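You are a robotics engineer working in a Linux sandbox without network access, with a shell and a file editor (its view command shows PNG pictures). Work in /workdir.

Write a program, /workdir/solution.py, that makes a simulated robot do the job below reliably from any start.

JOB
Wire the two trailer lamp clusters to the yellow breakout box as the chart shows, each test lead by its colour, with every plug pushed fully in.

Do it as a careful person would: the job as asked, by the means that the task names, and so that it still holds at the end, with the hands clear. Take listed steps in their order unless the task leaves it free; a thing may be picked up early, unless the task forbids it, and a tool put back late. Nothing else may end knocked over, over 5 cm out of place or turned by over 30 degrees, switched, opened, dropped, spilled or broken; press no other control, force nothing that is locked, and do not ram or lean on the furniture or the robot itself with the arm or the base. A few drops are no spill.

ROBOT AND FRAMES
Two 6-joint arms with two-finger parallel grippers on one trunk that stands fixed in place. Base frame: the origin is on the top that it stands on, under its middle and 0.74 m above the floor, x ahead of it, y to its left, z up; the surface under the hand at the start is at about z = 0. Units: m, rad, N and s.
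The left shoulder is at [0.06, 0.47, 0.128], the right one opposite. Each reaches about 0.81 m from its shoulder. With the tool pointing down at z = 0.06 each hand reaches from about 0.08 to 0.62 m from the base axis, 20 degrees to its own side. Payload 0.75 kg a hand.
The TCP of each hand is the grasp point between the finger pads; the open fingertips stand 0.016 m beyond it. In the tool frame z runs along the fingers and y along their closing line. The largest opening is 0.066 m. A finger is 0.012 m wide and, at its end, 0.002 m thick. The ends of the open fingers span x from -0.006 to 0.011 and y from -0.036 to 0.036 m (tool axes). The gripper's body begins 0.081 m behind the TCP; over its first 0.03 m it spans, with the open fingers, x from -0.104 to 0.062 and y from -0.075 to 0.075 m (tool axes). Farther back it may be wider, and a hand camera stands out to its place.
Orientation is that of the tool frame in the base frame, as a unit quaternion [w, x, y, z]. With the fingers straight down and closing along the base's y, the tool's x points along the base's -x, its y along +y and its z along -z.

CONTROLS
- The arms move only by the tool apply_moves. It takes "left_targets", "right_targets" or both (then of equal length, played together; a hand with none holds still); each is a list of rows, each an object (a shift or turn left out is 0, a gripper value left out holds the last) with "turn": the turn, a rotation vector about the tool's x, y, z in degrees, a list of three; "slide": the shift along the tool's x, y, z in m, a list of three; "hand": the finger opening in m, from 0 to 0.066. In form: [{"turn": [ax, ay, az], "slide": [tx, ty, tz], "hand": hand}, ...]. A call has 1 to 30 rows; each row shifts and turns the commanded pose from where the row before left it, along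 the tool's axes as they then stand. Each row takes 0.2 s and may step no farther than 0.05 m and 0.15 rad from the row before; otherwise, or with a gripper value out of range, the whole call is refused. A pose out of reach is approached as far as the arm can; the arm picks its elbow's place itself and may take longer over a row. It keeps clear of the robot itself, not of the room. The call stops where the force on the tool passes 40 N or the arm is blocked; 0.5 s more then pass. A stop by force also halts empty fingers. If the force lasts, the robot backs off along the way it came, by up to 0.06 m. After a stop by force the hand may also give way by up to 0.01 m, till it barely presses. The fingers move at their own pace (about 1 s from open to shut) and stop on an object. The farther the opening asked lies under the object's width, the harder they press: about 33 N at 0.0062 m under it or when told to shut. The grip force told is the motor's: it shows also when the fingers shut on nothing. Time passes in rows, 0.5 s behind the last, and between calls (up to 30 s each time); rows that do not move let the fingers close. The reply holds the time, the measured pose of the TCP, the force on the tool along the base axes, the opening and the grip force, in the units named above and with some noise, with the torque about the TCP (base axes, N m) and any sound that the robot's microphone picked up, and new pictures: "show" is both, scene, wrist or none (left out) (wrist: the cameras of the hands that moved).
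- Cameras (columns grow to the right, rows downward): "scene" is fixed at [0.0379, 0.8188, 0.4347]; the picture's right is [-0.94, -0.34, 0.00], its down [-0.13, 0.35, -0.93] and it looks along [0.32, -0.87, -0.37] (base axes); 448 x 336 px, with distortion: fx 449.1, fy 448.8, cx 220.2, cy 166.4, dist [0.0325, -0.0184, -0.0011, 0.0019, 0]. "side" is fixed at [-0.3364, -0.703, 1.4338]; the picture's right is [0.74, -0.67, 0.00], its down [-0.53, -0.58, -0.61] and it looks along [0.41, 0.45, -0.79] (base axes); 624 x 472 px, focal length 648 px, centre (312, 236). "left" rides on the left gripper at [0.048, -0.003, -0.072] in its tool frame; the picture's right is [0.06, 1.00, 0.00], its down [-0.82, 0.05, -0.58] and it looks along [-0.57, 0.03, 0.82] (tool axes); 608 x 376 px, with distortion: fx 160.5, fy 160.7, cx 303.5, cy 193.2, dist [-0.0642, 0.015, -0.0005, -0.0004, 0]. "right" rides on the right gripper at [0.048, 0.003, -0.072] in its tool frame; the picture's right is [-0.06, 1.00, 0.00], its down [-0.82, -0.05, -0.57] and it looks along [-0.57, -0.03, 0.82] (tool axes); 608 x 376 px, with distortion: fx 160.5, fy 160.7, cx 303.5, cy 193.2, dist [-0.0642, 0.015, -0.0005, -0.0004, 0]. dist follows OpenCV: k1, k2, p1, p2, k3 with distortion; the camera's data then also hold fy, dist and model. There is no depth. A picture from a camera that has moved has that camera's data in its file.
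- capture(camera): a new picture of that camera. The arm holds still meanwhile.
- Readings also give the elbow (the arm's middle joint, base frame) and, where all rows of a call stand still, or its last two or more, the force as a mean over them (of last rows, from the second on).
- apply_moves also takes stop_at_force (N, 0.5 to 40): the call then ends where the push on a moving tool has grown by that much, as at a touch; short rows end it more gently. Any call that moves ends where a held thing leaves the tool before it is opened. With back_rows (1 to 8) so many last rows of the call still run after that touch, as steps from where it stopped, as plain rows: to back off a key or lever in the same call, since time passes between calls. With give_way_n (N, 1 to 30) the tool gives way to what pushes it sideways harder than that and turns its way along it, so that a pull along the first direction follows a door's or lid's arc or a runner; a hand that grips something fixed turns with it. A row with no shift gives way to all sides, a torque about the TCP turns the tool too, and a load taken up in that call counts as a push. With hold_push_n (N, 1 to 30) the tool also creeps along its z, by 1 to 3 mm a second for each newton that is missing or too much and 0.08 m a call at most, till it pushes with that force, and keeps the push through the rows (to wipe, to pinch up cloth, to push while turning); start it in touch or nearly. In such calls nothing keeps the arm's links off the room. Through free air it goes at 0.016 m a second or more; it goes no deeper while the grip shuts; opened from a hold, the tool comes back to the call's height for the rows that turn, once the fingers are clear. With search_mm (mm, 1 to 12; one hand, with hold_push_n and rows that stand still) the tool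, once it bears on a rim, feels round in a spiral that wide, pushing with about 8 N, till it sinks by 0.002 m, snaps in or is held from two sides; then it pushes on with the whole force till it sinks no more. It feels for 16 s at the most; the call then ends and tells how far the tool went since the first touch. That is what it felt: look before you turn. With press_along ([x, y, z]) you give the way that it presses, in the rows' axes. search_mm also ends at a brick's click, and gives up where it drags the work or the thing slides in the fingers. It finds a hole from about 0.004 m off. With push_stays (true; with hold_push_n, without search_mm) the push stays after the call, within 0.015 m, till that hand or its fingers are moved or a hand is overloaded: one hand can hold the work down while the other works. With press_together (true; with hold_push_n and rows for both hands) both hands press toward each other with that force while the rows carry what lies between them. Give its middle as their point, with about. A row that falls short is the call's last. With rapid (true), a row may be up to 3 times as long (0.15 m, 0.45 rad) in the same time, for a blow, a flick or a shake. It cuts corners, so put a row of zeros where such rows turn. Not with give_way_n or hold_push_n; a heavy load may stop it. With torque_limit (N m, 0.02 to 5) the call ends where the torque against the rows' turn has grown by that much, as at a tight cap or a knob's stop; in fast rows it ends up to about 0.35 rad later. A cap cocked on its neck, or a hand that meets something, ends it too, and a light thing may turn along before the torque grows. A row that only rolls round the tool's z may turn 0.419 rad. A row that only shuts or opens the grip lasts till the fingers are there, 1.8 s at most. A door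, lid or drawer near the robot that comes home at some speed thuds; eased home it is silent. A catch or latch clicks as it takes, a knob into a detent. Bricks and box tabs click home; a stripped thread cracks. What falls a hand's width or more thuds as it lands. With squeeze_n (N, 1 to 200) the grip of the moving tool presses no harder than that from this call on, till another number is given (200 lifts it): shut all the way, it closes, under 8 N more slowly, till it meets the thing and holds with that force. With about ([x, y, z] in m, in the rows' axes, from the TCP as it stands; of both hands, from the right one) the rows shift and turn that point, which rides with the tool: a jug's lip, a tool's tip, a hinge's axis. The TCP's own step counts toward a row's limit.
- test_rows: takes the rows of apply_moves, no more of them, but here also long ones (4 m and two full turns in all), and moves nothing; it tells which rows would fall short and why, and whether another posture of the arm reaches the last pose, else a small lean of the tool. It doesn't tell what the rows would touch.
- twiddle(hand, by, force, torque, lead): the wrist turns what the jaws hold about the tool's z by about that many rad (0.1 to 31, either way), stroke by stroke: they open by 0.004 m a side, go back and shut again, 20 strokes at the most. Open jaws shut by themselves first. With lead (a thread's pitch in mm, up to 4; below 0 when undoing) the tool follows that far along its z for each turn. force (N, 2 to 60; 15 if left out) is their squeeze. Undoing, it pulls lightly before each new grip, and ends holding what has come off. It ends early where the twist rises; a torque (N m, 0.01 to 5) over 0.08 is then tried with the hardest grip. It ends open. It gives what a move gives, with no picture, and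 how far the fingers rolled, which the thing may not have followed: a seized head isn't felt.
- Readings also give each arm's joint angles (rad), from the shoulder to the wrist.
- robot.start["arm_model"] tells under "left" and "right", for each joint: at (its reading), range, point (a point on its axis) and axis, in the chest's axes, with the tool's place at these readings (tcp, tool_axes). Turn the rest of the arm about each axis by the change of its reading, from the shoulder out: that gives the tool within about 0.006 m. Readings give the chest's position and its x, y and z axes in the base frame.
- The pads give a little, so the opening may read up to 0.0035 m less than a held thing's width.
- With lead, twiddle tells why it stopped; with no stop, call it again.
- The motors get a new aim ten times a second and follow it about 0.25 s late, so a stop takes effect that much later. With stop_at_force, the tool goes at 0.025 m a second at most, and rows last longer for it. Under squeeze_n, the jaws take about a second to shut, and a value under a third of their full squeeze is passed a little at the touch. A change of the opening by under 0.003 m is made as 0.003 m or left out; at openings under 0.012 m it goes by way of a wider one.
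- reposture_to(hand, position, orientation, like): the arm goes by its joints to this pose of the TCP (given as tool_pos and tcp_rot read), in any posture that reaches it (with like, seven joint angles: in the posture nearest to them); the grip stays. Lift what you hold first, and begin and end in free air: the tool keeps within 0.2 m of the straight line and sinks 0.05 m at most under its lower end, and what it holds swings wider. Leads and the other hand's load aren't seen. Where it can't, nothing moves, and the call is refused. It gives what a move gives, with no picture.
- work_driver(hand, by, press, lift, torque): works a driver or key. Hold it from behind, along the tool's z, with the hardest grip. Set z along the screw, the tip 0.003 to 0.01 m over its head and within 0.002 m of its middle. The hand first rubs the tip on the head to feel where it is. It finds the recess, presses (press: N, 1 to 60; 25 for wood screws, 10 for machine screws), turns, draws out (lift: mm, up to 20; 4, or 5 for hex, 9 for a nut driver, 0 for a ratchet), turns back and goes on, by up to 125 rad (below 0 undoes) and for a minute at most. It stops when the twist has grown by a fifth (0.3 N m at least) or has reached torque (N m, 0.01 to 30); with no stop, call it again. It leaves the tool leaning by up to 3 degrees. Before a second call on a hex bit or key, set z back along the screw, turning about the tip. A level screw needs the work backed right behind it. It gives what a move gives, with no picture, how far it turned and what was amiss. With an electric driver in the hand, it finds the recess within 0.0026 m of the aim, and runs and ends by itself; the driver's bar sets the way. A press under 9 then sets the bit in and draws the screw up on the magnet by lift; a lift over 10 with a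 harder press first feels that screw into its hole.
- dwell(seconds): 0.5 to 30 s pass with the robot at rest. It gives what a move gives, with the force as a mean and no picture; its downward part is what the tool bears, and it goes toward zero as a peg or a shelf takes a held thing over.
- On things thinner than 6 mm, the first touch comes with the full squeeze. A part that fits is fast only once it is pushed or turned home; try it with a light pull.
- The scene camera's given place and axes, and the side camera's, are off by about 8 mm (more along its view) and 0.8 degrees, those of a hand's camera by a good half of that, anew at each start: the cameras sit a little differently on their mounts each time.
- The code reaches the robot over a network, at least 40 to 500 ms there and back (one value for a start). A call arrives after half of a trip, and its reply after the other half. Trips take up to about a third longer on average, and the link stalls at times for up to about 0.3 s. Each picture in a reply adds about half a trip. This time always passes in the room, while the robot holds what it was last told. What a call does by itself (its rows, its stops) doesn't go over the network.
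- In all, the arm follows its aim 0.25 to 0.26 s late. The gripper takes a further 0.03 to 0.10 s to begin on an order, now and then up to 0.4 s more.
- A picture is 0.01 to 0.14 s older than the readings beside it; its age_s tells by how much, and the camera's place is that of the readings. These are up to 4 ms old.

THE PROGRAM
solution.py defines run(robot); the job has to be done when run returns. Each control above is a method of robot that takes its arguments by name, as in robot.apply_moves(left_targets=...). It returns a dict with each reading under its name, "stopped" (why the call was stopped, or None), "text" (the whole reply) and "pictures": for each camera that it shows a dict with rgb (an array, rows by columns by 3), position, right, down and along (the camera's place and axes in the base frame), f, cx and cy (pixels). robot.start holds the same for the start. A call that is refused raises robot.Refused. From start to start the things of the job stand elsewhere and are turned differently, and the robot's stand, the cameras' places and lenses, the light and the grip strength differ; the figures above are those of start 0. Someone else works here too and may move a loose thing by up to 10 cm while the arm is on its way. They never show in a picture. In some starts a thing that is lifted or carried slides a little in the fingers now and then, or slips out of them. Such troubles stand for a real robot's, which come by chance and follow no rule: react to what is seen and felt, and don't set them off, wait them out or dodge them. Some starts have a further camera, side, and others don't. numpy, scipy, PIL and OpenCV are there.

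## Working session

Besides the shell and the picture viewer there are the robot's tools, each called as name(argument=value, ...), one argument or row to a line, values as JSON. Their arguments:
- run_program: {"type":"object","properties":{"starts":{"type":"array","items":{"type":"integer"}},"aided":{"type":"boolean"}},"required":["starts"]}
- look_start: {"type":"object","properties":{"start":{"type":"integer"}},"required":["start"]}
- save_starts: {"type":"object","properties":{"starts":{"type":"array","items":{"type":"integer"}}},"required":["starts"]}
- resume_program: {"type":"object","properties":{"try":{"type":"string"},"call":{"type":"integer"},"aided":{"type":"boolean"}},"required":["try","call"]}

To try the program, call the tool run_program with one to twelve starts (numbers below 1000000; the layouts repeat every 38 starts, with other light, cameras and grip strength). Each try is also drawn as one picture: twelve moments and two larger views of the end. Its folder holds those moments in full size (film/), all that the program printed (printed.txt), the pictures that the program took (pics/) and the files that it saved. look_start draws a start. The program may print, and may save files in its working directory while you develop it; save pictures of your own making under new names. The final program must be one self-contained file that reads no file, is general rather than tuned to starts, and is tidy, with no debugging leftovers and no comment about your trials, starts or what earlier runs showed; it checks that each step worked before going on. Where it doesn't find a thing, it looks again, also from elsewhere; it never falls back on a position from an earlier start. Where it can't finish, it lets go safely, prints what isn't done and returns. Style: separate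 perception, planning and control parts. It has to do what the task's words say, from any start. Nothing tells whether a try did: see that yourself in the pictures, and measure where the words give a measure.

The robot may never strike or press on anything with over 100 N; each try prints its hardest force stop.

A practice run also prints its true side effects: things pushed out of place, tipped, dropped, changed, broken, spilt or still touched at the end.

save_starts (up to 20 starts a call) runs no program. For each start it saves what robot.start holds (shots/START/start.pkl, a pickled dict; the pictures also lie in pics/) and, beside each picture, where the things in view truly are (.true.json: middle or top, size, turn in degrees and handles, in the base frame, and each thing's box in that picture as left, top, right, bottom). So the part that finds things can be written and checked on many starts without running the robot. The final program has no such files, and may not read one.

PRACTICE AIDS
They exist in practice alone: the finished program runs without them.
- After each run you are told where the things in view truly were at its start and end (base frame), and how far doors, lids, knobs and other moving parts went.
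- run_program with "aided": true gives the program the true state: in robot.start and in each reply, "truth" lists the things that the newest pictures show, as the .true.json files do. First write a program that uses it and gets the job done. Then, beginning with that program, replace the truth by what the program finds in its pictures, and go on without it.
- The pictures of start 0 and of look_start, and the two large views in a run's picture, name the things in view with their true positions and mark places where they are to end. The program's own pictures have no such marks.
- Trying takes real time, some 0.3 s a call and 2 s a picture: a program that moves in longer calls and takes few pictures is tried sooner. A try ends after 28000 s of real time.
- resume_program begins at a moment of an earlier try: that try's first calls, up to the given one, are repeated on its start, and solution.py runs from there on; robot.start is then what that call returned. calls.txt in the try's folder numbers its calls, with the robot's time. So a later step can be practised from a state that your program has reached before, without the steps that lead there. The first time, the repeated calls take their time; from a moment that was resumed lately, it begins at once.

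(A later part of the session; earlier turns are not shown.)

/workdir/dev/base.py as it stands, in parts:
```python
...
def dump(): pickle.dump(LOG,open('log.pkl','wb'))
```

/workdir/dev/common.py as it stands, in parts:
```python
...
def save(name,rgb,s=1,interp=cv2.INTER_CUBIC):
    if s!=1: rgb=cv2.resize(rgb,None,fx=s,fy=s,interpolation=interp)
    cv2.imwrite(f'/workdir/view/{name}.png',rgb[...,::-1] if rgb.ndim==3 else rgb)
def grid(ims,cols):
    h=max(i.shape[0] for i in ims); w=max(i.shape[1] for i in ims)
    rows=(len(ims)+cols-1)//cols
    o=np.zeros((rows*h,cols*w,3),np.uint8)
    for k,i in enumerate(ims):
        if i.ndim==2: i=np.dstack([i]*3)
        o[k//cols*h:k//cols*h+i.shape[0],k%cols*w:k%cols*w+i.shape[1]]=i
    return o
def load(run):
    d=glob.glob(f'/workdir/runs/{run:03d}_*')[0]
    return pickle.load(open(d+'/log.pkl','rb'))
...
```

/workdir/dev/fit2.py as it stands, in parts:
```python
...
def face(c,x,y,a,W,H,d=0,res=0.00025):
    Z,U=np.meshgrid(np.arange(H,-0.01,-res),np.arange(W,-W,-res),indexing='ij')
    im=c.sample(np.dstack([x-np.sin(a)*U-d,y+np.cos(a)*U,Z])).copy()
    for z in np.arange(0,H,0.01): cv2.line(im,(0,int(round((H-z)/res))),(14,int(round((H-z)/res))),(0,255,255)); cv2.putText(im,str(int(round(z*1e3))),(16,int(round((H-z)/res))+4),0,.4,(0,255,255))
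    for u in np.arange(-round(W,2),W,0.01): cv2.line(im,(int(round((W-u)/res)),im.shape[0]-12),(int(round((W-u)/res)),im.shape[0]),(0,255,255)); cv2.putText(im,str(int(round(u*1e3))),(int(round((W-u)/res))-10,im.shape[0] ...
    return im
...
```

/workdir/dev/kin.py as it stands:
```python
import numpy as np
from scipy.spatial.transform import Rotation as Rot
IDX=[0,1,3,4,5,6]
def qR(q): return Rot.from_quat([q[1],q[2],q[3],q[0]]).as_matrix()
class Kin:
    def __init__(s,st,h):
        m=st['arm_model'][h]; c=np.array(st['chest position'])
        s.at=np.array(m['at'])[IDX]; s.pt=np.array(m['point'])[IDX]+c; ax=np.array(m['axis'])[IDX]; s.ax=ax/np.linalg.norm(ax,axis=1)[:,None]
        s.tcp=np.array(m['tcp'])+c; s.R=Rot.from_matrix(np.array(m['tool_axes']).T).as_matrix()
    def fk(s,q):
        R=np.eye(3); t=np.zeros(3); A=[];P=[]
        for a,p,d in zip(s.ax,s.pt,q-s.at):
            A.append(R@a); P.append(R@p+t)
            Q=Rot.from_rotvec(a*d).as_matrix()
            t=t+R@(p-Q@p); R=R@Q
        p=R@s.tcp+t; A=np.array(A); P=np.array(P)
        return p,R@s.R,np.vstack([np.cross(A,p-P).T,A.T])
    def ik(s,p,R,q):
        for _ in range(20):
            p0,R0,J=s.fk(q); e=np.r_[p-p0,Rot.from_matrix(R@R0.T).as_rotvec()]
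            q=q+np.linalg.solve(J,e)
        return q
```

```bash
mkdir -p /workdir/dev/src; cd /workdir/dev; cat > p0.py <<'E'
import numpy as np, cv2
from scipy.optimize import least_squares
from scipy.spatial.transform import Rotation as Rot
MM=1e-3
def turn(v): return cv2.Rodrigues(np.asarray(v,float))[0]
def pose(R=np.eye(3),p=(0,0,0)):
    T=np.eye(4); T[:3,:3]=R; T[:3,3]=p; return T
def shift(x): return pose(turn(x[3:6]),x[:3])
def inv(T): return pose(T[:3,:3].T,-T[:3,:3].T@T[:3,3])
def apply(T,P): return np.asarray(P)@T[:3,:3].T+T[:3,3]
def flat(x,y,yaw,z=0.): return pose(turn([0,0,yaw]),[x,y,z])
def sample(im,uv):
    uv=np.asarray(uv,np.float32); return cv2.remap(im,uv[...,0],uv[...,1],cv2.INTER_LINEAR)
class Lens:
    def __init__(s,p):
        s.f=np.array([p['f'],p.get('fy',p['f'])]); s.c=np.array([p['cx'],p['cy']]); s.d=np.array(p.get('dist',[0]*5),float)
        s.K=np.array([[s.f[0],0,s.c[0]],[0,s.f[1],s.c[1]],[0,0,1]])
    def project(s,Q):
        z=np.maximum(Q[...,2],1e-3); x=Q[...,0]/z; y=Q[...,1]/z
        k1,k2,p1,p2,k3=s.d; r=np.minimum(x*x+y*y,9); g=1+r*(k1+r*(k2+r*k3))
        return np.stack([x*g+2*p1*x*y+p2*(r+2*x*x),y*g+p1*(r+2*y*y)+2*p2*x*y],-1)*s.f+s.c
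    def ray(s,uv):
        n=cv2.undistortPointsIter(np.asarray(uv,float).reshape(-1,1,2),s.K,s.d,None,None,(3,30,1e-9)).reshape(-1,2)
        return np.c_[n,np.ones(len(n))]
FINGER=np.array([[-27.6,7.7,-60],[0.2,0,16],[9.9,0,16],[9.9,2.1,16],[21.1,26.2,-40]])*MM
def finger(side,w): return (FINGER+[0,w/2,0])*[1,side,1]
def finger_outline(lens,mount,w):
    P=[];N=[]; T=inv(mount)
    for side in(1,-1):
        Q=apply(T,finger(side,w))
        for a,b,t in ((0,1,np.linspace(0.05,0.93,16)),(1,2,np.linspace(.3,.7,4)),(3,4,np.linspace(0.08,0.75,14))):
            X=Q[a]+t[:,None]*(Q[b]-Q[a]); u=lens.project(X); d=lens.project(X+(Q[b]-Q[a])*.01)-u
            P.append(u); N.append(side*d[:,::-1]*[1,-1]/np.linalg.norm(d,axis=1)[:,None])
    return np.vstack(P),np.vstack(N)
def fit_mount(lens,mount,shots):
    shots=[(w,rgb.max(2).astype(np.float32)) for w,rgb in shots]
    def contrast(d):
        P,N=finger_outline(lens,mount@pose(p=d),shots[0][0])
        v=sample(shots[0][1],np.stack([P+3*N,P-3*N])); return np.mean(v[0]-v[1])
    g=np.stack(np.meshgrid(np.arange(-12,13,2),np.arange(-12,13,2),np.arange(-25,26,5)),-1).reshape(-1,3)*MM
    x=np.r_[max(g,key=contrast),0,0,0]
    for reach in(7,5,3.5):
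        t=np.arange(-reach,reach+.01,.25); E=[]
        for w,im in shots:
            P,N=finger_outline(lens,mount@shift(x),w); I=sample(im,P[:,None]+N[:,None]*t[:,None])
            lo=np.median(I[:,:4],1)[:,None]; hi=np.median(I[:,-4:],1)[:,None]
            off=t[-1]+.125-np.clip((I-lo)/(hi-lo+1e-3),0,1).sum(1)*.25; E.append((w,P+N*off[:,None],(hi-lo)[:,0]>60))
        def res(x):
            out=[]
            for w,e,ok in E:
                P,N=finger_outline(lens,mount@shift(x),w); out.append(((e-P)*N).sum(1)[ok]/0.3)
            return np.concatenate(out+[x[:3]/0.01,x[3:]/0.01])
        fit=least_squares(res,x,x_scale=0.01,loss='cauchy'); x=fit.x
    return mount@shift(x),np.mean(abs(fit.fun)<2)*len(fit.fun)/(68*len(shots)+6)
def clear_mask(lens,mount,w,shape):
    m=np.full(shape,1,np.uint8); T=inv(mount)
    for side in(1,-1):
        Q=apply(T,finger(side,w))
        t=np.linspace(0,1,8)[:,None]
        P=np.vstack([lens.project(Q[0]+t*(Q[1]-Q[0])),lens.project(Q[2:3]),lens.project(Q[3]+0.85*t*(Q[4]-Q[3]))])
        out=np.sign(P[-1,0]-P[8,0]); up=np.sign(P[0,1]-P[8,1]); edge=lens.c[0]+out*400
        knee=lens.project(Q[3]+0.85*(Q[4]-Q[3]))
        P=np.vstack([P,[knee[0]+out*30,knee[1]-up*8],[edge,knee[1]-up*20],[edge,lens.c[1]+up*300],[P[0,0],lens.c[1]+up*300]])
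        cv2.fillPoly(m,[np.round(P*16).astype(np.int32)],0,shift=4)
    return cv2.erode(m,np.ones((3,3)))
def read_pose(r,h): return pose(Rot.from_quat(np.roll(r[h+'_tcp_rot'],-1)).as_matrix(),r[h+'_tool_pos'])
def cam_pose(p): return pose(Rot.from_matrix(np.array([p['right'],p['down'],p['along']]).T).as_matrix(),p['position'])
E
cat > mk.py <<'E'
from common import *
from p0 import *
from kin import Kin,IDX
D={}
for run,ss in (('007',(0,1,14,32)),('013',(2,5,9,20,27,33))):
  for s in ss:
    L=pickle.load(open(f'../runs/{run}_start{s}/log.pkl','rb')); st=L[0][2]
    for h in('left','right'):
        idx=[i for i,e in enumerate(L) if h in e[2].get('pictures',{}) and i>0 and not(run=='007' and i>37)]
        pic=L[idx[0]][2]['pictures'][h]; lens=Lens(pic); m0=inv(read_pose(L[idx[0]][2],h))@cam_pose(pic)
        if run=='007': shots=[(0.066,np.sort(np.array([L[i][2]['pictures'][h]['rgb'] for i in idx]),0)[-3])]
        else: shots=[(L[i][2][h+'_gripper_width'],L[i][2]['pictures'][h]['rgb']) for i in(3,5)]
        m,q=fit_mount(lens,m0,shots); d=inv(m0)@m; print(s,h,(d[:3,3]*1e3).round(1),Rot.from_matrix(d[:3,:3]).as_rotvec(degrees=True).round(2),round(q,2))
        D[s,h]=dict(lens=lens,mount=m,kin=Kin(st,h),views=[dict(i=i,rgb=L[i][2]['pictures'][h]['rgb'],read=read_pose(L[i][2],h),q=np.array(L[i][2][h+'_joint angles'])[IDX],w=L[i][2][h+'_gripper_width'],F=L[i][2][h+'_force']) for i in idx])
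pickle.dump(D,open('D.pkl','wb'))
ims=[]
for k,j in (((9,'left'),1),((9,'left'),2),((2,'right'),0),((2,'right'),2),((14,'left'),3),((1,'right'),3)):
    d=D[k]; v=d['views'][j]; m=clear_mask(d['lens'],d['mount'],v['w'],v['rgb'].shape[:2]); im=v['rgb'].copy(); im[m==0,2]=160; ims.append(im[::-1,::-1][:260])
save('a',grid(ims,2))
E
time python mk.py; python -c "
from common import *
L=load(9); print(L[18][2].keys())"
```

```text
0 left [-1.3  4.7 -9.8] [ 0.45  0.13 -0.15] 0.97
0 right [-1.1 -3.4  2.4] [ 0.19 -0.55  0.05] 0.96
1 left [ 1.  -2.4  4.4] [-0.    0.16 -0.09] 0.97
1 right [  3.1  -2.5 -10.3] [ 0.95 -0.31 -0.24] 0.97
14 left [-1.   3.2  6.6] [ 0.06  0.19 -0.07] 0.97
14 right [-2.6  1.7  0.6] [ 0.41  0.22 -0.16] 0.97
32 left [-4.4  0.9  1.3] [-0.17  0.65 -0.07] 0.97
32 right [-1.4 -0.4  0. ] [ 0.14  0.03 -0.1 ] 0.97
2 left [ 0.5  0.8 -9.6] [ 0.19 -0.08  0.12] 0.91
2 right [0.1 0.1 3.9] [ 0.22 -0.17 -0.14] 0.94
5 left [1.  0.9 2.5] [-0.04  0.53  0.28] 0.95
5 right [-2.5 -3.   1.2] [ 0.24 -0.    0.33] 0.91
9 left [ -4.8   0.5 -18.6] [ 0.37  0.3  -0.09] 0.89
9 right [-0.5  2.4 -1.7] [-0.02 -0.23  0.69] 0.9
20 left [1.6 1.5 0.9] [ 0.13  0.43 -0.54] 0.95
20 right [-4.9 -4.5 -5.3] [ 0.16 -0.13  0.14] 0.97
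27 left [ 3.  -0.6 -7.4] [ 0.02 -0.17  0.15] 0.92
27 right [ 0.4 -1.2  1. ] [-0.13 -0.64 -0.12] 0.92
33 left [-4.2  2.2 -2.6] [ 0.25  0.   -0.03] 0.91
33 right [  1.2  -2.6 -11.8] [-0.09 -0.28 -0.04] 0.96
dict_keys(['stopped', 'text', 'taken', 'truth', 'pictures'])
real	0m30.365s
user	0m27.782s
sys	0m0.902s
```

View /workdir/view/a.png

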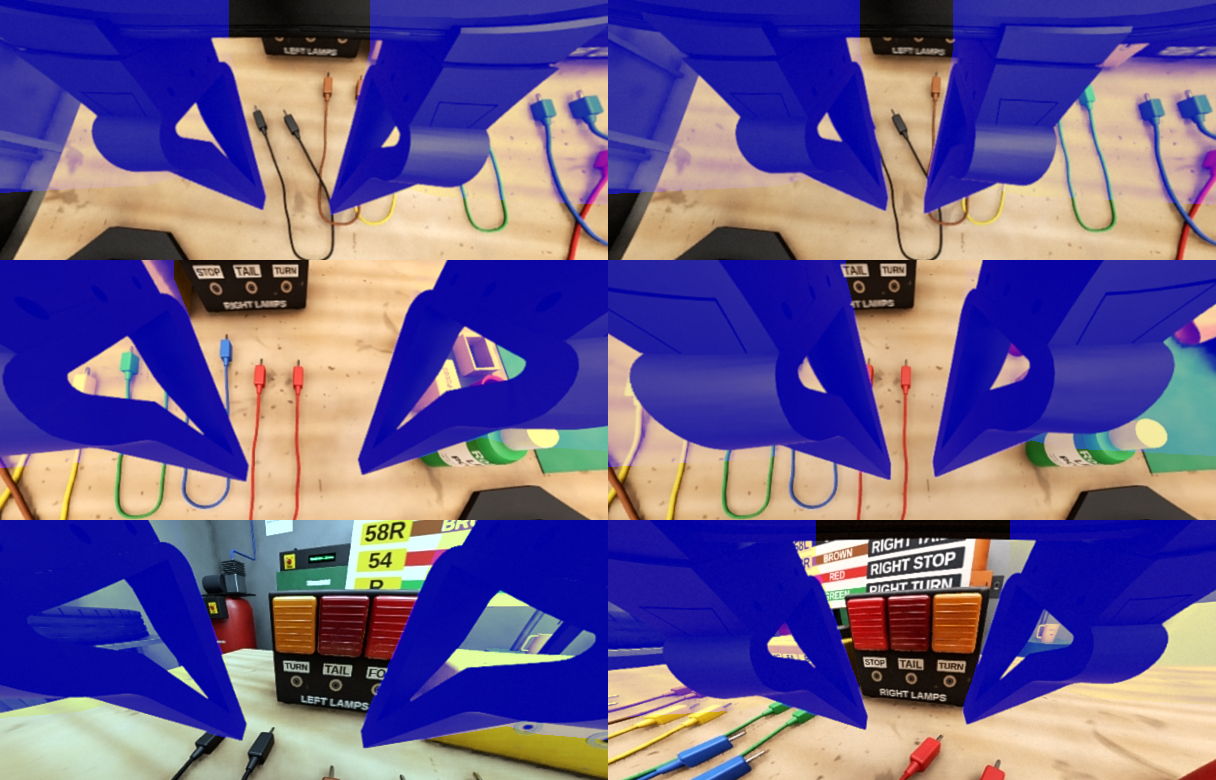

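```bash
cd /workdir/dev; cat > p1.py <<'E'
from p0 import *
import faces as FG
class View:
    def __init__(s,rgb,lens,T,mask): s.rgb=rgb; s.lens=lens; s.T=T; s.mask=mask; s.img=rgb.astype(np.float32)
    def project(s,P): return s.lens.project(apply(inv(s.T),P))
def on_face(u,z): 
    u,z=np.broadcast_arrays(u,z); return np.stack([0*u,-u,z],-1)*MM
def ncc(im,ok,tm,least=0.5):
    """masked, per-channel zero-mean correlation"""
    ok=ok.astype(np.float32); one=np.ones(tm.shape[:2],np.float32); C=lambda a,b:cv2.matchTemplate(np.ascontiguousarray(a),np.ascontiguousarray(b),cv2.TM_CCORR)
    n=np.maximum(C(ok,one),1); num=0; va=0; vb=0
    for c in range(im.shape[2]):
        a=(im[...,c]-im[...,c].mean())*ok; b=tm[...,c]-tm[...,c].mean()
        sa=C(a,one); sb=C(ok,b); num=num+C(a,b)-sa*sb/n; va=va+C(a*a,one)-sa*sa/n; vb=vb+C(ok,b*b)-sb*sb/n
    share=n/one.size
    return np.where(share>=least,num/np.sqrt(np.maximum(va,n)*np.maximum(vb,n)),-1),share
def peak(S):
    i,j=np.unravel_index(S.argmax(),S.shape)
    if not(0<i<S.shape[0]-1 and 0<j<S.shape[1]-1) or S[i-1:i+2,j-1:j+2].min()<=-1: return None
    f=lambda a,b,c:0.5*(a-c)/min(a-2*b+c,-1e-9)
    return j+f(*S[i,j-1:j+2]),i+f(*S[i-1:i+2,j]),S[i,j]
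def template(face,us,zs,blur):
    im=cv2.GaussianBlur(face.picture,(0,0),blur[0]*FG.RES,sigmaY=blur[1]*FG.RES)
    U,Z=np.meshgrid(us,zs); return sample(im,FG.pixel(U,Z))
def search(view,face,ys=(-0.45,0.55),rolls=(-6,-3,0,3,6),dz=30):
    res=2.; zs=np.arange(face.top,4,-res); us=np.arange(-face.width/2-4,face.width/2+4.1,res); tm=template(face,us,zs,(1.5,1.5))
    best=(-1,)
    U,Z=np.meshgrid(np.arange(-ys[1],-ys[0],res*MM)/MM,np.arange(face.top+dz,4-dz,-res)); G=on_face(U,Z)
    for roll in rolls:
        T=view.T.copy(); T[:3,:3]=turn([np.radians(roll),0,0])@T[:3,:3]
        for yaw in np.radians([-12,0,12]):
            for x in np.arange(0.36,0.60,0.0125):
                F=flat(x,0,0)@flat(0,T[1,3],yaw)@flat(0,-T[1,3],0)
                uv=view.lens.project(apply(inv(T)@F,G)); S,share=ncc(sample(view.img,uv),sample(view.mask,uv)>0,tm,0.6)
                S=S*share**0.3; i,j=np.unravel_index(S.argmax(),S.shape)
                if S[i,j]>best[0]: best=(S[i,j],inv(T)@F@pose(p=on_face(U[0,j]-us[0],Z[i,0]-zs[0])),roll,np.degrees(yaw),x,Z[i,0]-zs[0])
    return best
def track(view,face,C,reach,least=0.6):
    """C: face in camera frame -> list of (name, point on face, pixel, score)"""
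    out=[]
    for name,(u,z,w,h) in face.patches.items():
        P=on_face(np.array([u,u+1,u]),np.array([z,z,z+1])); Q=apply(C,P)
        if Q[0,2]<0.04: continue
        p=view.lens.project(Q)
        if not(5<p[0,0]<view.mask.shape[1]-5 and 5<p[0,1]<view.mask.shape[0]-5): continue
        J=np.linalg.inv((p[1:]-p[0]).T); foot=np.linalg.norm(J,axis=1)
        if foot.max()>(2.2 if name[0]=='o' else 3.2): continue
        res=max(0.4,0.5*foot.min()); k=int(reach/res)+1; a,b=int(w/2/res),int(h/2/res)
        tm=template(face,u+res*np.arange(-a,a+1),z-res*np.arange(-b,b+1),0.9*foot)
        uv=view.lens.project(apply(C,on_face(*np.meshgrid(u+res*np.arange(-a-k,a+k+1),z-res*np.arange(-b-k,b+k+1)))))
        S,share=ncc(sample(view.img,uv),sample(view.mask,uv)>0,tm,0.7); pk=peak(S)
        if pk and pk[2]>least: out.append((name,P[0],view.lens.project(apply(C,on_face(u+(pk[0]-k)*res,z-(pk[1]-k)*res))),pk[2]))
    return out
E
cat > faces.py <<'E'
import numpy as np, cv2
RES=4
def pixel(u,z): return np.stack([(np.asarray(u)+125)*RES-.5,(140-np.asarray(z))*RES-.5],-1)
def rect(im,u,z,w,h,col):
    a=pixel(u-w/2,z+h/2)+.5; b=pixel(u+w/2,z-h/2)-.5; cv2.rectangle(im,tuple(np.round(a).astype(int)),tuple(np.round(b).astype(int)),col,-1)
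def disc(im,u,z,d,col): cv2.circle(im,tuple(np.round(pixel(u,z)*16).astype(int)),int(d/2*RES*16),col,-1,shift=4)
def text(im,s,u,z,w,h,col):
    ink=np.zeros((120,70*len(s)),np.uint8); cv2.putText(ink,s,(10,90),cv2.FONT_HERSHEY_SIMPLEX,3,255,13)
    x,y,a,b=cv2.boundingRect(ink); ink=cv2.resize(ink[y:y+b,x:x+a],(round(w*RES),round(h*RES)),interpolation=cv2.INTER_AREA)[...,None]/255
    x,y=np.round(pixel(u-w/2,z+h/2)+.5).astype(int); part=im[y:y+ink.shape[0],x:x+ink.shape[1]]; part+=(np.array(col)-part)*ink
TEXT={'TURN':(27,7.3),'STOP':(27,7.5),'TAIL':(26,9),'FOG':(26,9),'58L':(22,9),'L':(6.5,9),'54G':(24,9),'54':(15,9),'R':(7.5,9),'58R':(24,9)}
class Face:
    def __init__(s,name,labels,caption=None):
        s.name=name; s.labels=labels; lamp=caption is not None
        s.width,s.top,pitch=(145,66,46) if lamp else (212,70,34)
        im=np.full((150*RES,250*RES,3),(150,120,85),np.float32)
        rect(im,0,(126 if lamp else 72)/2+3,s.width,(126 if lamp else 72)-6,(25,22,20) if lamp else (190,145,20))
        s.sockets={}; s.patches={}
        for k,l in enumerate(labels):
            u=(k-(len(labels)-1)/2)*pitch; s.sockets[l]=u
            rect(im,u,54,32 if lamp else 30,13 if lamp else 12.5,(215,200,185)); text(im,l,u,54,*TEXT[l],(25,22,20))
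            for d,col in((15,(165,130,90)),(9,(45,38,30)),(4.4,(10,10,10))): disc(im,u,36,d,col)
            s.patches['t'+l]=(u,54,38 if lamp else 33,18); s.patches['o'+l]=(u,36,20,19)
        if lamp:
            text(im,caption,0,14,90 if 'RIGHT' in caption else 82,10,(190,180,170)); s.patches['c0']=(-24,14,44,14); s.patches['c1']=(24,14,44,14)
        s.picture=im
FACES={'left':Face('left',['TURN','TAIL','FOG'],'LEFT LAMPS'),'box':Face('box',['58L','L','54G','54','R','58R']),'right':Face('right',['STOP','TAIL','TURN'],'RIGHT LAMPS')}
E
cat > t1.py <<'E'
from common import *
from p1 import *
import time
D=pickle.load(open('D.pkl','rb')); S={}
def mkview(d,v): return View(v['rgb'],d['lens'],v['read']@d['mount'],clear_mask(d['lens'],d['mount'],v['w'],v['rgb'].shape[:2]))
if __name__=='__main__':
  ims=[]
  for k in [(s,h) for s in (2,5,9,20,27,33) for h in('left','right')]:
    d=D[k]; v=mkview(d,d['views'][4]); im=cv2.resize(v.rgb,None,fx=2,fy=2); t=time.time()
    for n in ('box',k[1]):
        b=search(v,FG.FACES[n],{'box':(-0.2,0.35),'left':(0.1,0.55),'right':(-0.35,0.1)}[n]); S[k,n]=b; o=track(v,FG.FACES[n],b[1],8)
        print(k,n,round(b[0],2),np.round(b[2:],3),(v.T@b[1])[:3,3].round(3),' '.join(f'{x[0]}:{x[3]:.2f}' for x in o),round(time.time()-t,1))
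        for x in o: cv2.circle(im,tuple(np.round(x[2]*2+.5).astype(int)),2,(0,255,255),-1)
    ims.append(im[::-1,::-1][330:530,250:1000])
  save('a',grid(ims,2)); pickle.dump(S,open('S.pkl','wb'))
E
python t1.py
```

```text
(2, 'left') box 0.76 [  6.      0.      0.435 -20.   ] [ 0.435  0.045 -0.011] t58L:0.85 o58L:0.85 tL:0.93 oL:0.85 t54G:0.83 o54G:0.82 t54:0.92 o54:0.84 tR:0.92 oR:0.85 t58R:0.78 o58R:0.84 2.3
(2, 'left') left 0.82 [ 6.     0.     0.435 -6.   ] [ 0.435  0.256 -0.019] tTURN:0.93 oTURN:0.92 tTAIL:0.91 oTAIL:0.89 tFOG:0.89 oFOG:0.90 c0:0.73 c1:0.89 3.4
(2, 'right') box 0.7 [3.    0.    0.435 4.   ] [ 0.435  0.051 -0.004] t58L:0.94 o58L:0.86 tL:0.95 oL:0.90 t54G:0.90 o54G:0.85 t54:0.94 o54:0.87 oR:0.89 t58R:0.93 o58R:0.89 2.1
(2, 'right') right 0.84 [ 3.     0.     0.448 -4.   ] [ 0.448 -0.157 -0.001] tSTOP:0.96 oSTOP:0.94 tTAIL:0.93 oTAIL:0.91 oTURN:0.93 c0:0.90 c1:0.88 3.1
(5, 'left') box 0.73 [-3.    0.    0.46 -8.  ] [ 0.46   0.117 -0.01 ] t58L:0.89 o58L:0.87 tL:0.94 oL:0.88 t54G:0.82 o54G:0.87 t54:0.93 o54:0.92 tR:0.94 oR:0.91 o58R:0.88 2.1
(5, 'left') left 0.79 [ -6.    12.     0.51 -28.  ] [ 0.472  0.343 -0.008] tTURN:0.92 oTURN:0.95 tTAIL:0.95 oTAIL:0.94 oFOG:0.94 c0:0.83 c1:0.90 3.2
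(5, 'right') box 0.75 [  0.      0.      0.473 -28.   ] [ 0.473  0.084 -0.028] t58L:0.87 o58L:0.90 tL:0.94 oL:0.93 t54G:0.85 o54G:0.89 t54:0.91 o54:0.91 tR:0.92 oR:0.91 t58R:0.89 o58R:0.92 2.1
(5, 'right') right 0.82 [  0.      0.      0.435 -14.   ] [ 0.435 -0.131 -0.014] tSTOP:0.93 oSTOP:0.94 tTAIL:0.94 oTAIL:0.95 tTURN:0.95 oTURN:0.94 c0:0.88 c1:0.84 3.2
(9, 'left') box 0.71 [0.    0.    0.448 0.   ] [ 0.448  0.05  -0.   ] t58L:0.94 o58L:0.81 tL:0.96 oL:0.85 o54G:0.91 o54:0.93 tR:0.97 oR:0.87 t58R:0.94 o58R:0.89 2.1
(9, 'left') left 0.79 [ 0.    0.    0.46 -2.  ] [ 0.46   0.257 -0.002] tTURN:0.95 oTURN:0.95 oTAIL:0.95 tFOG:0.94 oFOG:0.96 c0:0.80 c1:0.92 3.2
(9, 'right') box 0.65 [3.    0.    0.448 2.   ] [ 0.448  0.049 -0.006] t58L:0.87 o58L:0.84 tL:0.92 oL:0.82 t54G:0.78 o54G:0.83 o54:0.87 oR:0.82 t58R:0.81 o58R:0.84 2.0
(9, 'right') right 0.81 [  3.    -12.      0.473  -6.   ] [ 0.463 -0.157 -0.003] tSTOP:0.93 oSTOP:0.91 tTAIL:0.92 oTAIL:0.90 oTURN:0.89 c0:0.86 c1:0.91 3.1
(20, 'left') box 0.64 [ 0.     0.     0.473 -2.   ] [ 0.472  0.054 -0.002] t58L:0.91 o58L:0.86 tL:0.94 oL:0.86 t54G:0.88 o54G:0.89 o58R:0.88 2.2
(20, 'left') left 0.76 [ 0.    12.     0.498  2.   ] [0.47  0.271 0.002] oTURN:0.93 tFOG:0.97 oFOG:0.95 c0:0.84 c1:0.88 3.3
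(20, 'right') box 0.75 [  0.     0.     0.46 -10.  ] [ 0.46   0.048 -0.01 ] t58L:0.94 o58L:0.93 tL:0.94 oL:0.91 t54G:0.91 o54G:0.92 t54:0.95 o54:0.89 tR:0.95 oR:0.94 t58R:0.91 o58R:0.90 2.1
(20, 'right') right 0.87 [  3.   -12.     0.46  -8.  ] [ 0.449 -0.166 -0.005] tSTOP:0.97 oSTOP:0.95 tTAIL:0.95 oTAIL:0.94 tTURN:0.95 oTURN:0.91 c0:0.89 c1:0.89 3.2
(27, 'left') box 0.63 [  6.      0.      0.473 -16.   ] [ 0.473  0.065 -0.009] t58L:0.77 o58L:0.88 tL:0.88 oL:0.86 t54G:0.78 o54G:0.90 o54:0.90 oR:0.91 o58R:0.93 2.1
(27, 'left') left 0.78 [  0.     12.      0.485 -18.   ] [ 0.456  0.282 -0.018] tTURN:0.92 oTURN:0.92 tTAIL:0.92 oTAIL:0.94 tFOG:0.78 oFOG:0.92 c0:0.75 c1:0.84 3.2
(27, 'right') box 0.7 [0.    0.    0.435 4.   ] [0.435 0.064 0.004] t58L:0.92 o58L:0.90 tL:0.95 oL:0.90 t54G:0.88 o54G:0.89 t54:0.95 o54:0.90 oR:0.90 o58R:0.92 2.0
(27, 'right') right 0.88 [ 0.     0.     0.448 -2.   ] [ 0.448 -0.139 -0.002] tSTOP:0.96 oSTOP:0.93 tTAIL:0.95 oTAIL:0.94 tTURN:0.97 oTURN:0.91 c0:0.88 c1:0.91 3.1
(33, 'left') box 0.77 [  3.      0.      0.448 -24.   ] [ 0.448  0.062 -0.02 ] t58L:0.90 o58L:0.89 tL:0.94 oL:0.87 t54G:0.88 o54G:0.88 t54:0.95 o54:0.88 tR:0.95 oR:0.90 t58R:0.88 o58R:0.88 2.1
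(33, 'left') left 0.82 [  0.     12.      0.485 -26.   ] [ 0.457  0.269 -0.026] tTURN:0.93 oTURN:0.95 tTAIL:0.94 oTAIL:0.96 tFOG:0.94 oFOG:0.94 c0:0.80 c1:0.90 3.4
(33, 'right') box 0.72 [ 0.     0.     0.435 -4.   ] [ 0.435  0.064 -0.004] t58L:0.92 o58L:0.91 tL:0.95 oL:0.93 t54G:0.89 o54G:0.91 t54:0.94 o54:0.89 tR:0.97 oR:0.89 t58R:0.93 o58R:0.89 2.0
(33, 'right') right 0.9 [ 0.     0.     0.448 -6.   ] [ 0.448 -0.139 -0.006] tSTOP:0.96 oSTOP:0.93 tTAIL:0.95 oTAIL:0.95 tTURN:0.96 oTURN:0.94 c0:0.88 c1:0.90 3.1
```

View /workdir/view/a.png

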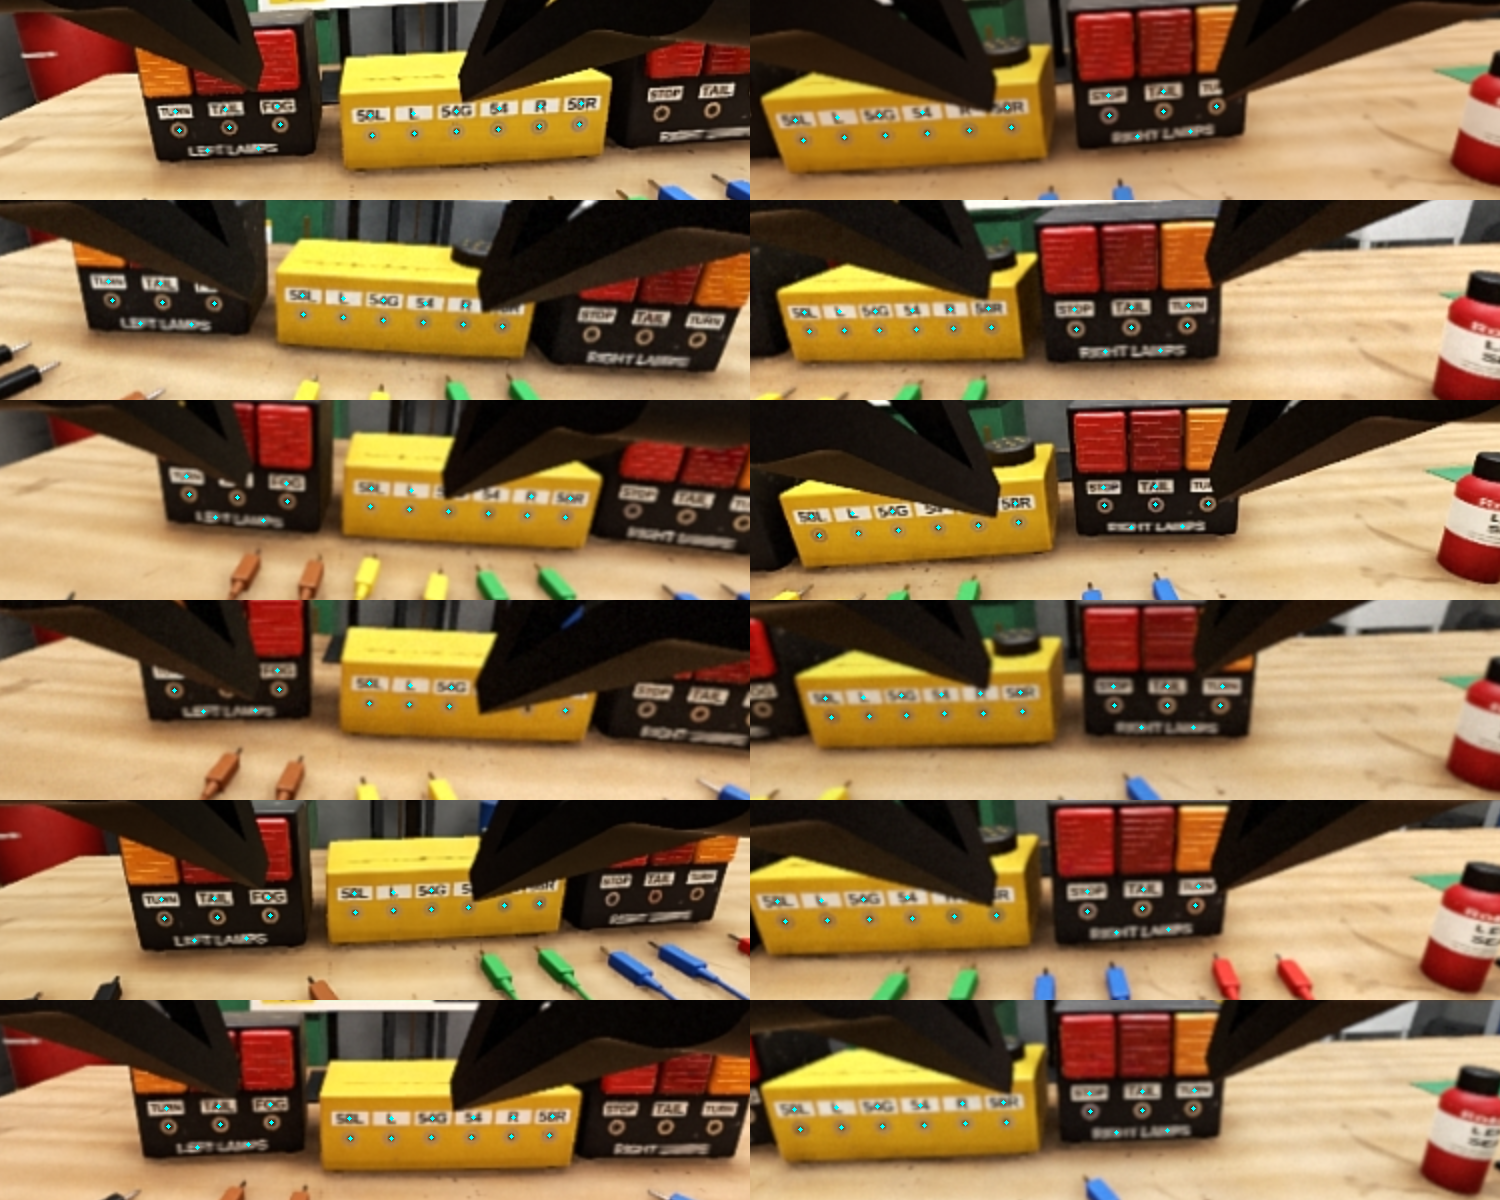

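```bash
cd /workdir/dev; cat > t2.py <<'E'
from t1 import *
np.set_printoptions(precision=2,suppress=True,linewidth=220)
NP=21
def basis(d,v):
    p,R,J=d['kin'].fk(v['q']); T=v['read']; p=T[:3,3]; R=T[:3,:3]
    B=np.zeros((6,NP)); B[:,:6]=J; B[:3,6:9]=R; B[3:,9:12]=R; B[2,12]=1
    for k in range(2): e=np.eye(3)[k]; B[:,13+k]=np.r_[np.cross(e,p-d['kin'].pt[0]),e]
    pw=p-0.12*R[:,2]; tau=np.array([ (J[:3,j]+np.cross(J[3:,j],pw-p))[2] for j in range(6)])
    for k,j in enumerate((1,2,3,4)): B[:,15+k]=J[:,j]*tau[j]
    B[:3,19]=np.array(v['F'])/10; B[:,20]=J[:,0]*np.tanh(J[:3,0]@v['F'])
    return B
def tool(v,e):
    x=v['B']@e; T=v['read'].copy(); T[:3,:3]=turn(x[3:])@T[:3,:3]; T[:3,3]+=x[:3]; return T
M={'tool':np.r_[[0]*6,[.005]*3,[.06]*3,.005,0,0,[0]*6],'toolw':np.r_[[0]*6,[.005]*3,[.06]*3,.005,.02,.02,[0]*6],'joint':np.r_[[.04]*6,[0]*15],
 'jz':np.r_[[.04]*6,[.005]*3,[0]*3,.005,0,0,[0]*6],'jt':np.r_[[.03]*6,[.005]*3,[.05]*3,.005,0,0,[0]*6],'sag':np.r_[[.03]*6,[.005]*3,[.05]*3,.005,0,0,[.03,.03,.2,.2],0,0],'all':np.r_[[.03]*6,[.005]*3,[.05]*3,.005,.02,.02,[.03,.03,.2,.2],.002,.005]}
def ba(d,F,sig,x0=None):
    names=list(F); on=sig>0; n=on.sum(); V=[v for v in d['views'] if v.get('obs')]
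    def un(x): e=np.zeros(NP); e[on]=x[:n]*sig[on]; return e,{k:x[n+3*i:n+3*i+3] for i,k in enumerate(names)}
    def res(x):
        e,P=un(x); out=[]; P={k:flat(*p) for k,p in P.items()}
        for v in V:
            T=inv(tool(v,e)@d['mount'])
            for k,o in v['obs'].items(): out.append((d['lens'].project(apply(T@P[k],np.array([a[1] for a in o])))-[a[2] for a in o]).ravel()/0.5)
        return np.concatenate(out+[x[:n]])
    x=np.r_[np.zeros(n) if x0 is None else x0[on]/sig[on],np.concatenate([F[k] for k in names])]
    f=least_squares(res,x,loss='soft_l1',x_scale='jac',max_nfev=25); return *un(f.x),f.fun[:-n]*.5
if __name__=='__main__':
  for k,d in D.items():
    for v in d['views']: v['B']=basis(d,v)
    F={}
    for n in('box',k[1]):
        if k[0] in(0,1,14,32):
            ty={'box':0.05,'left':0.3,'right':-0.15}[n]+(0.08 if k[0]==32 else 0)
            v=min([v for v in d['views'] if 0.11<v['read'][2,3]<0.15],key=lambda v:abs(v['read'][1,3]-ty))
        else: v=d['views'][4]
        V=mkview(d,v); b=search(V,FG.FACES[n],{'box':(-0.2,0.35),'left':(0.1,0.55),'right':(-0.35,0.1)}[n],dz=40)
        v.setdefault('obs',{})[n]=track(V,FG.FACES[n],b[1],8); T=V.T@b[1]; F[n]=np.array([T[0,3],T[1,3],0])
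    e,F,r=ba(d,F,M['jt'])
    for reach,least in((14,0.8),(8,.75),(4,.75)):
        for v in d['views']:
            V=mkview(d,v); T=inv(tool(v,e)@d['mount']); v['obs']={}
            if v['w']<0.06: continue
            for n in F:
                o=track(V,FG.FACES[n],T@flat(*F[n]),reach,least)
                if len(o)>=3: v['obs'][n]=o
        e,F,r=ba(d,F,M['jt'],e)
    d['e']=e; d['F']=F; out=[]
    for m,sig in M.items():
        e2,F2,r=ba(d,F,sig); out.append(f'{m} {np.sqrt(np.mean(np.minimum(r**2,4))):.2f}')
    print(k,len(r)//2,*out,{n:(f*[1e3,1e3,57.3]).round(1) for n,f in F.items()},flush=True)
  pickle.dump(D,open('D2.pkl','wb'))
E
time python t2.py
```

```text
(0, 'left') 127 tool 0.62 toolw 0.60 joint 0.28 jz 0.22 jt 0.22 sag 0.21 all 0.21 {'box': array([447. ,  54.1,   1.5]), 'left': array([464.4, 261.7,   0.2])}
(0, 'right') 115 tool 0.60 toolw 0.58 joint 0.33 jz 0.30 jt 0.29 sag 0.28 all 0.27 {'box': array([438.9,  53.4,   1.3]), 'right': array([ 461.6, -151.4,   -3.4])}
(1, 'left') 136 tool 0.70 toolw 0.70 joint 0.38 jz 0.35 jt 0.30 sag 0.30 all 0.29 {'box': array([458.4,  55.3,   0.6]), 'left': array([455.1, 263.1,   2.3])}
(1, 'right') 99 tool 0.68 toolw 0.57 joint 0.29 jz 0.26 jt 0.26 sag 0.25 all 0.25 {'box': array([455.9,  46.7,  -0.2]), 'right': array([ 457.6, -162.5,    2.8])}
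(14, 'left') 118 tool 1.02 toolw 0.79 joint 0.47 jz 0.29 jt 0.28 sag 0.28 all 0.26 {'box': array([453.5, 108.7,   0.9]), 'left': array([473.5, 313.5,   8.4])}
(14, 'right') 101 tool 0.42 toolw 0.39 joint 0.30 jz 0.29 jt 0.29 sag 0.27 all 0.26 {'box': array([418.6, 122.2,   3.7]), 'right': array([455.6, -82.8,  -0.9])}
(32, 'left') 79 tool 0.93 toolw 0.84 joint 0.30 jz 0.26 jt 0.26 sag 0.26 all 0.24 {'box': array([403.2, 148.4,  -0.2]), 'left': array([434.6, 351.1,   2.7])}Traceback (most recent call last):
  File "/workdir/dev/t2.py", line 38, in <module>
    e,F,r=ba(d,F,M['jt'])
          ~~^^^^^^^^^^^^^
  File "/workdir/dev/t2.py", line 26, in ba
    f=least_squares(res,x,loss='soft_l1',x_scale='jac',max_nfev=25); return *un(f.x),f.fun[:-n]*.5
    return func(*args, **kwargs)
    vector_fun = VectorFunction(
        fun_wrapped,
    ...<6 lines>...
        workers=workers
    )
    self._update_fun()
    ~~~~~~~~~~~~~~~~^^
    self.f = self.fun_wrapped(xp_copy(self.x))
             ~~~~~~~~~~~~~~~~^^^^^^^^^^^^^^^^^
    return np.atleast_1d(self.fun(x))
                         ~~~~~~~~^^^
    return self.f(x, *self.args, **self.kwargs)
           ~~~~~~^^^^^^^^^^^^^^^^^^^^^^^^^^^^^^
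  File "/workdir/dev/t2.py", line 23, in res
    for k,o in v['obs'].items(): out.append((d['lens'].project(apply(T@P[k],np.array([a[1] for a in o])))-[a[2] for a in o]).ravel()/0.5)
                                                               ~~~~~^^^^^^^^^^^^^^^^^^^^^^^^^^^^^^^^^^^^
  File "/workdir/dev/p0.py", line 10, in apply
    def apply(T,P): return np.asarray(P)@T[:3,:3].T+T[:3,3]
                           ~~~~~~~~~~~~~^~~~~~~~~~~
ValueError: matmul: Input operand 1 has a mismatch in its core dimension 0, with gufunc signature (n?,k),(k,m?)->(n?,m?) (size 3 is different from 0)

real	4m37.404s
user	4m28.329s
sys	0m0.431s
```

```bash
cd /workdir/dev; cat > t3.py <<'E'
from t1 import *
np.set_printoptions(precision=2,suppress=True,linewidth=220)
SIG=np.r_[[.03]*6,[.004]*3,[.015]*3,.003,.01,.01]; NP=len(SIG)
def basis(d,v):
    p,R,J=d['kin'].fk(v['q']); T=v['read']; p=T[:3,3]; R=T[:3,:3]
    B=np.zeros((6,NP)); B[:,:6]=J; B[:3,6:9]=R; B[3:,9:12]=R; B[2,12]=1
    pw=p-0.12*R[:,2]; tau=np.array([ (J[:3,j]+np.cross(J[3:,j],pw-p))[2] for j in range(6)])
    for k,j in enumerate((1,2)): B[:,13+k]=J[:,j]*tau[j]/0.4
    return B
def tool(v,e):
    x=v['B']@e; T=v['read'].copy(); T[:3,:3]=turn(x[3:])@T[:3,:3]; T[:3,3]+=x[:3]; return T
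H=('left','right'); U=('left','box','right')
def pack(s):
    O=[(hi,v,U.index(n),a) for hi,h in enumerate(H) for v in D[s,h]['views'] for n,o in v.get('obs',{}).items() for a in o]
    return dict(h=np.array([o[0] for o in O]),B=np.array([o[1]['B'] for o in O]),T=np.array([o[1]['read'] for o in O]),u=np.array([o[2] for o in O]),P=np.array([o[3][1] for o in O]),uv=np.array([o[3][2] for o in O]),M=np.array([D[s,H[o[0]]]['mount'] for o in O]),name=[o[3][0] for o in O],lens=D[s,'left']['lens'])
def reproj(O,e,F,P=None):
    P=O['P'] if P is None else P; f=F[O['u']]; c,s=np.cos(f[:,2]),np.sin(f[:,2])
    W=np.c_[f[:,0]+c*P[:,0]-s*P[:,1],f[:,1]+s*P[:,0]+c*P[:,1],P[:,2]]
    x=np.einsum('nij,nj->ni',O['B'],e[O['h']]); W=Rot.from_rotvec(-x[:,3:]).apply(W-O['T'][:,:3,3]-x[:,:3])
    W=np.einsum('nji,nj->ni',O['T'][:,:3,:3],W); W=np.einsum('nji,nj->ni',O['M'][:,:3,:3],W-O['M'][:,:3,3])
    return O['lens'].project(W)-O['uv']
def ba(O,e,F):
    f=least_squares(lambda x:np.r_[reproj(O,x[:2*NP].reshape(2,-1)*SIG,x[2*NP:].reshape(3,3)).ravel()/0.4,x[:2*NP],(x[2*NP:]-F.ravel())/0.3],np.r_[(e/SIG).ravel(),F.ravel()],loss='soft_l1',x_scale='jac',max_nfev=30)
    return f.x[:2*NP].reshape(2,-1)*SIG,f.x[2*NP:].reshape(3,3)
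if __name__=='__main__':
  out={}
  for s in (0,1,14,2,5,9,20,27,33):
    F=np.zeros((3,3)); e=np.zeros((2,NP))
    for h in H:
      d=D[s,h]
      for v in d['views']: v['B']=basis(d,v)
      for n in('box',h):
        if s in(0,1,14):
            ty={'box':0.05,'left':0.3,'right':-0.15}[n]+(0.06 if s==14 else 0)
            v=min([v for v in d['views'] if 0.11<v['read'][2,3]<0.15],key=lambda v:abs(v['read'][1,3]-ty))
        else: v=d['views'][4]
        V=mkview(d,v); b=search(V,FG.FACES[n],{'box':(-0.2,0.35),'left':(0.1,0.55),'right':(-0.35,0.1)}[n],dz=40)
        v.setdefault('obs',{})[n]=track(V,FG.FACES[n],b[1],8); T=V.T@b[1]; F[U.index(n)]=[T[0,3],T[1,3],0]
    e,F=ba(pack(s),e,F)
    for reach,least in((14,0.8),(8,.75),(4,.75)):
      for hi,h in enumerate(H):
        d=D[s,h]
        for v in d['views']:
            V=mkview(d,v); T=inv(tool(v,e[hi])@d['mount']); v['obs']={}
            if v['w']<0.06: continue
            for ui,n in enumerate(U):
                o=track(V,FG.FACES[n],T@flat(*F[ui]),reach,least)
                if len(o)>=3: v['obs'][n]=o
      O=pack(s); e,F=ba(O,e,F)
    r=reproj(O,e,F); out[s]=(O,e,F)
    print(s,len(r),'rms %.2f'%np.sqrt(np.mean(np.minimum(r**2,4))),(F*[1e3,1e3,57.3]).round(1).tolist()); print(e*np.r_[[57.3]*6,[1e3]*3,[57.3]*3,1e3,57.3,57.3],flush=True)
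  pickle.dump((D,out),open('D3.pkl','wb'))
E
time python t3.py
```

```text
0 243 rms 0.25 [[462.4, 258.0, -0.4], [443.0, 50.5, 0.9], [464.1, -154.6, -3.9]]
[[-0.13  0.06  0.42 -0.65  1.39  1.1  -2.24 -0.23 -2.1   0.15 -0.22 -0.24 -0.57  0.1   0.15]
 [-0.35 -0.78  0.52  2.16  0.52  1.55  0.11 -1.98  2.04 -0.15 -0.3   0.26 -1.15 -0.17  0.78]]
1 242 rms 0.33 [[452.2, 260.2, 1.8], [453.7, 52.4, 0.0], [456.4, -156.8, 3.2]]
[[-0.4  -0.32 -0.09  1.05 -0.95  1.95 -0.86  2.45 -0.48  0.4  -0.26 -0.42 -2.18 -0.02  0.13]
 [ 0.46 -0.17 -0.2  -1.91 -1.22  1.07 -0.71  3.73  0.91  0.28 -0.52  0.24 -0.79  0.   -0.25]]
14 224 rms 0.29 [[472.9, 307.2, 7.7], [450.1, 102.4, 0.3], [475.3, -104.1, -4.2]]
[[ 0.27 -0.71 -0.51 -1.77  1.26 -0.78 -1.93 -0.08 -1.04 -0.01  0.15  0.16 -8.6   0.14 -0.16]
 [ 0.46 -0.42 -0.05 -0.68 -1.1   0.85 -1.61  0.72 -1.1  -0.07 -0.2   0.21 -2.78 -0.03 -0.47]]
2 181 rms 0.23 [[458.5, 271.3, 2.6], [436.7, 59.0, 0.4], [447.0, -150.9, 0.7]]
[[ 0.58  0.9   0.33 -3.09  1.84 -0.99 -2.43 -1.    0.13 -0.06 -0.43  0.22  6.44  0.04  0.01]
 [ 0.58 -0.2   0.3  -0.36 -0.32  1.73 -2.02  1.78 -0.99 -0.14 -0.17  0.33  0.49 -0.19  0.  ]]
5 195 rms 0.23 [[461.6, 310.6, 5.2], [457.6, 97.3, -0.1], [450.5, -107.7, -0.9]]
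[[-0.12 -0.37 -0.22 -0.42 -1.05  0.2  -1.14 -5.33 -1.82  0.23 -0.08 -0.06 -4.33 -0.28  0.86]
 [ 0.61 -0.36  0.98 -3.89 -2.17  0.57 -2.17  4.48 -2.25 -0.11 -0.19  0.09  1.22 -0.46  0.61]]
9 168 rms 0.21 [[450.7, 256.1, 0.2], [451.1, 51.2, 0.2], [463.4, -153.4, -7.9]]
[[-0.25 -0.49  0.42  0.61 -0.21  0.48 -1.94  0.4  -0.62  0.   -0.14 -0.12 -0.2  -0.33  0.5 ]
 [-0.03  0.54 -0.62 -0.19  0.3   1.11 -0.88 -0.57  0.15 -0.14  0.08  0.23 -0.21  0.12  0.34]]
20 187 rms 0.22 [[465.4, 257.1, 7.6], [452.3, 44.4, -0.4], [452.0, -165.2, -6.4]]
[[ 0.11  0.79 -0.29  1.25 -1.2  -1.47 -0.96  1.71 -0.46  0.21 -0.03  0.31  0.43  0.31  0.56]
 [-0.07  0.41  0.29 -0.77 -0.45  0.03 -0.88 -3.28 -1.71 -0.22 -0.02  0.07  1.58  0.17  0.46]]
27 176 rms 0.24 [[452.3, 250.2, -0.6], [450.0, 45.3, -0.6], [448.1, -160.0, -0.6]]
[[ 1.09  0.16  0.17 -1.13 -1.89 -3.98 -2.28 -0.76 -0.55  0.05 -0.29  0.44  0.89  0.05 -0.07]
 [-1.17 -0.95  0.55  1.01  2.17 -0.31 -1.18  0.59 -0.94 -0.08  0.21 -0.14 -3.05 -0.4   1.01]]
33 178 rms 0.21 [[473.9, 252.0, 5.8], [449.2, 48.5, -0.4], [457.2, -153.3, -2.8]]
[[ 1.3  -0.22  0.24 -4.26 -0.01 -0.31 -1.87 -2.95 -0.99 -0.11 -0.24  0.15 -1.26 -0.33  0.59]
 [-0.51 -0.31 -0.01 -0.63  1.74  1.05 -2.97  2.42  0.67  0.44  0.14  0.25  0.26 -0.23  0.22]]
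real	9m22.357s
user	9m12.249s
sys	0m1.046s
```

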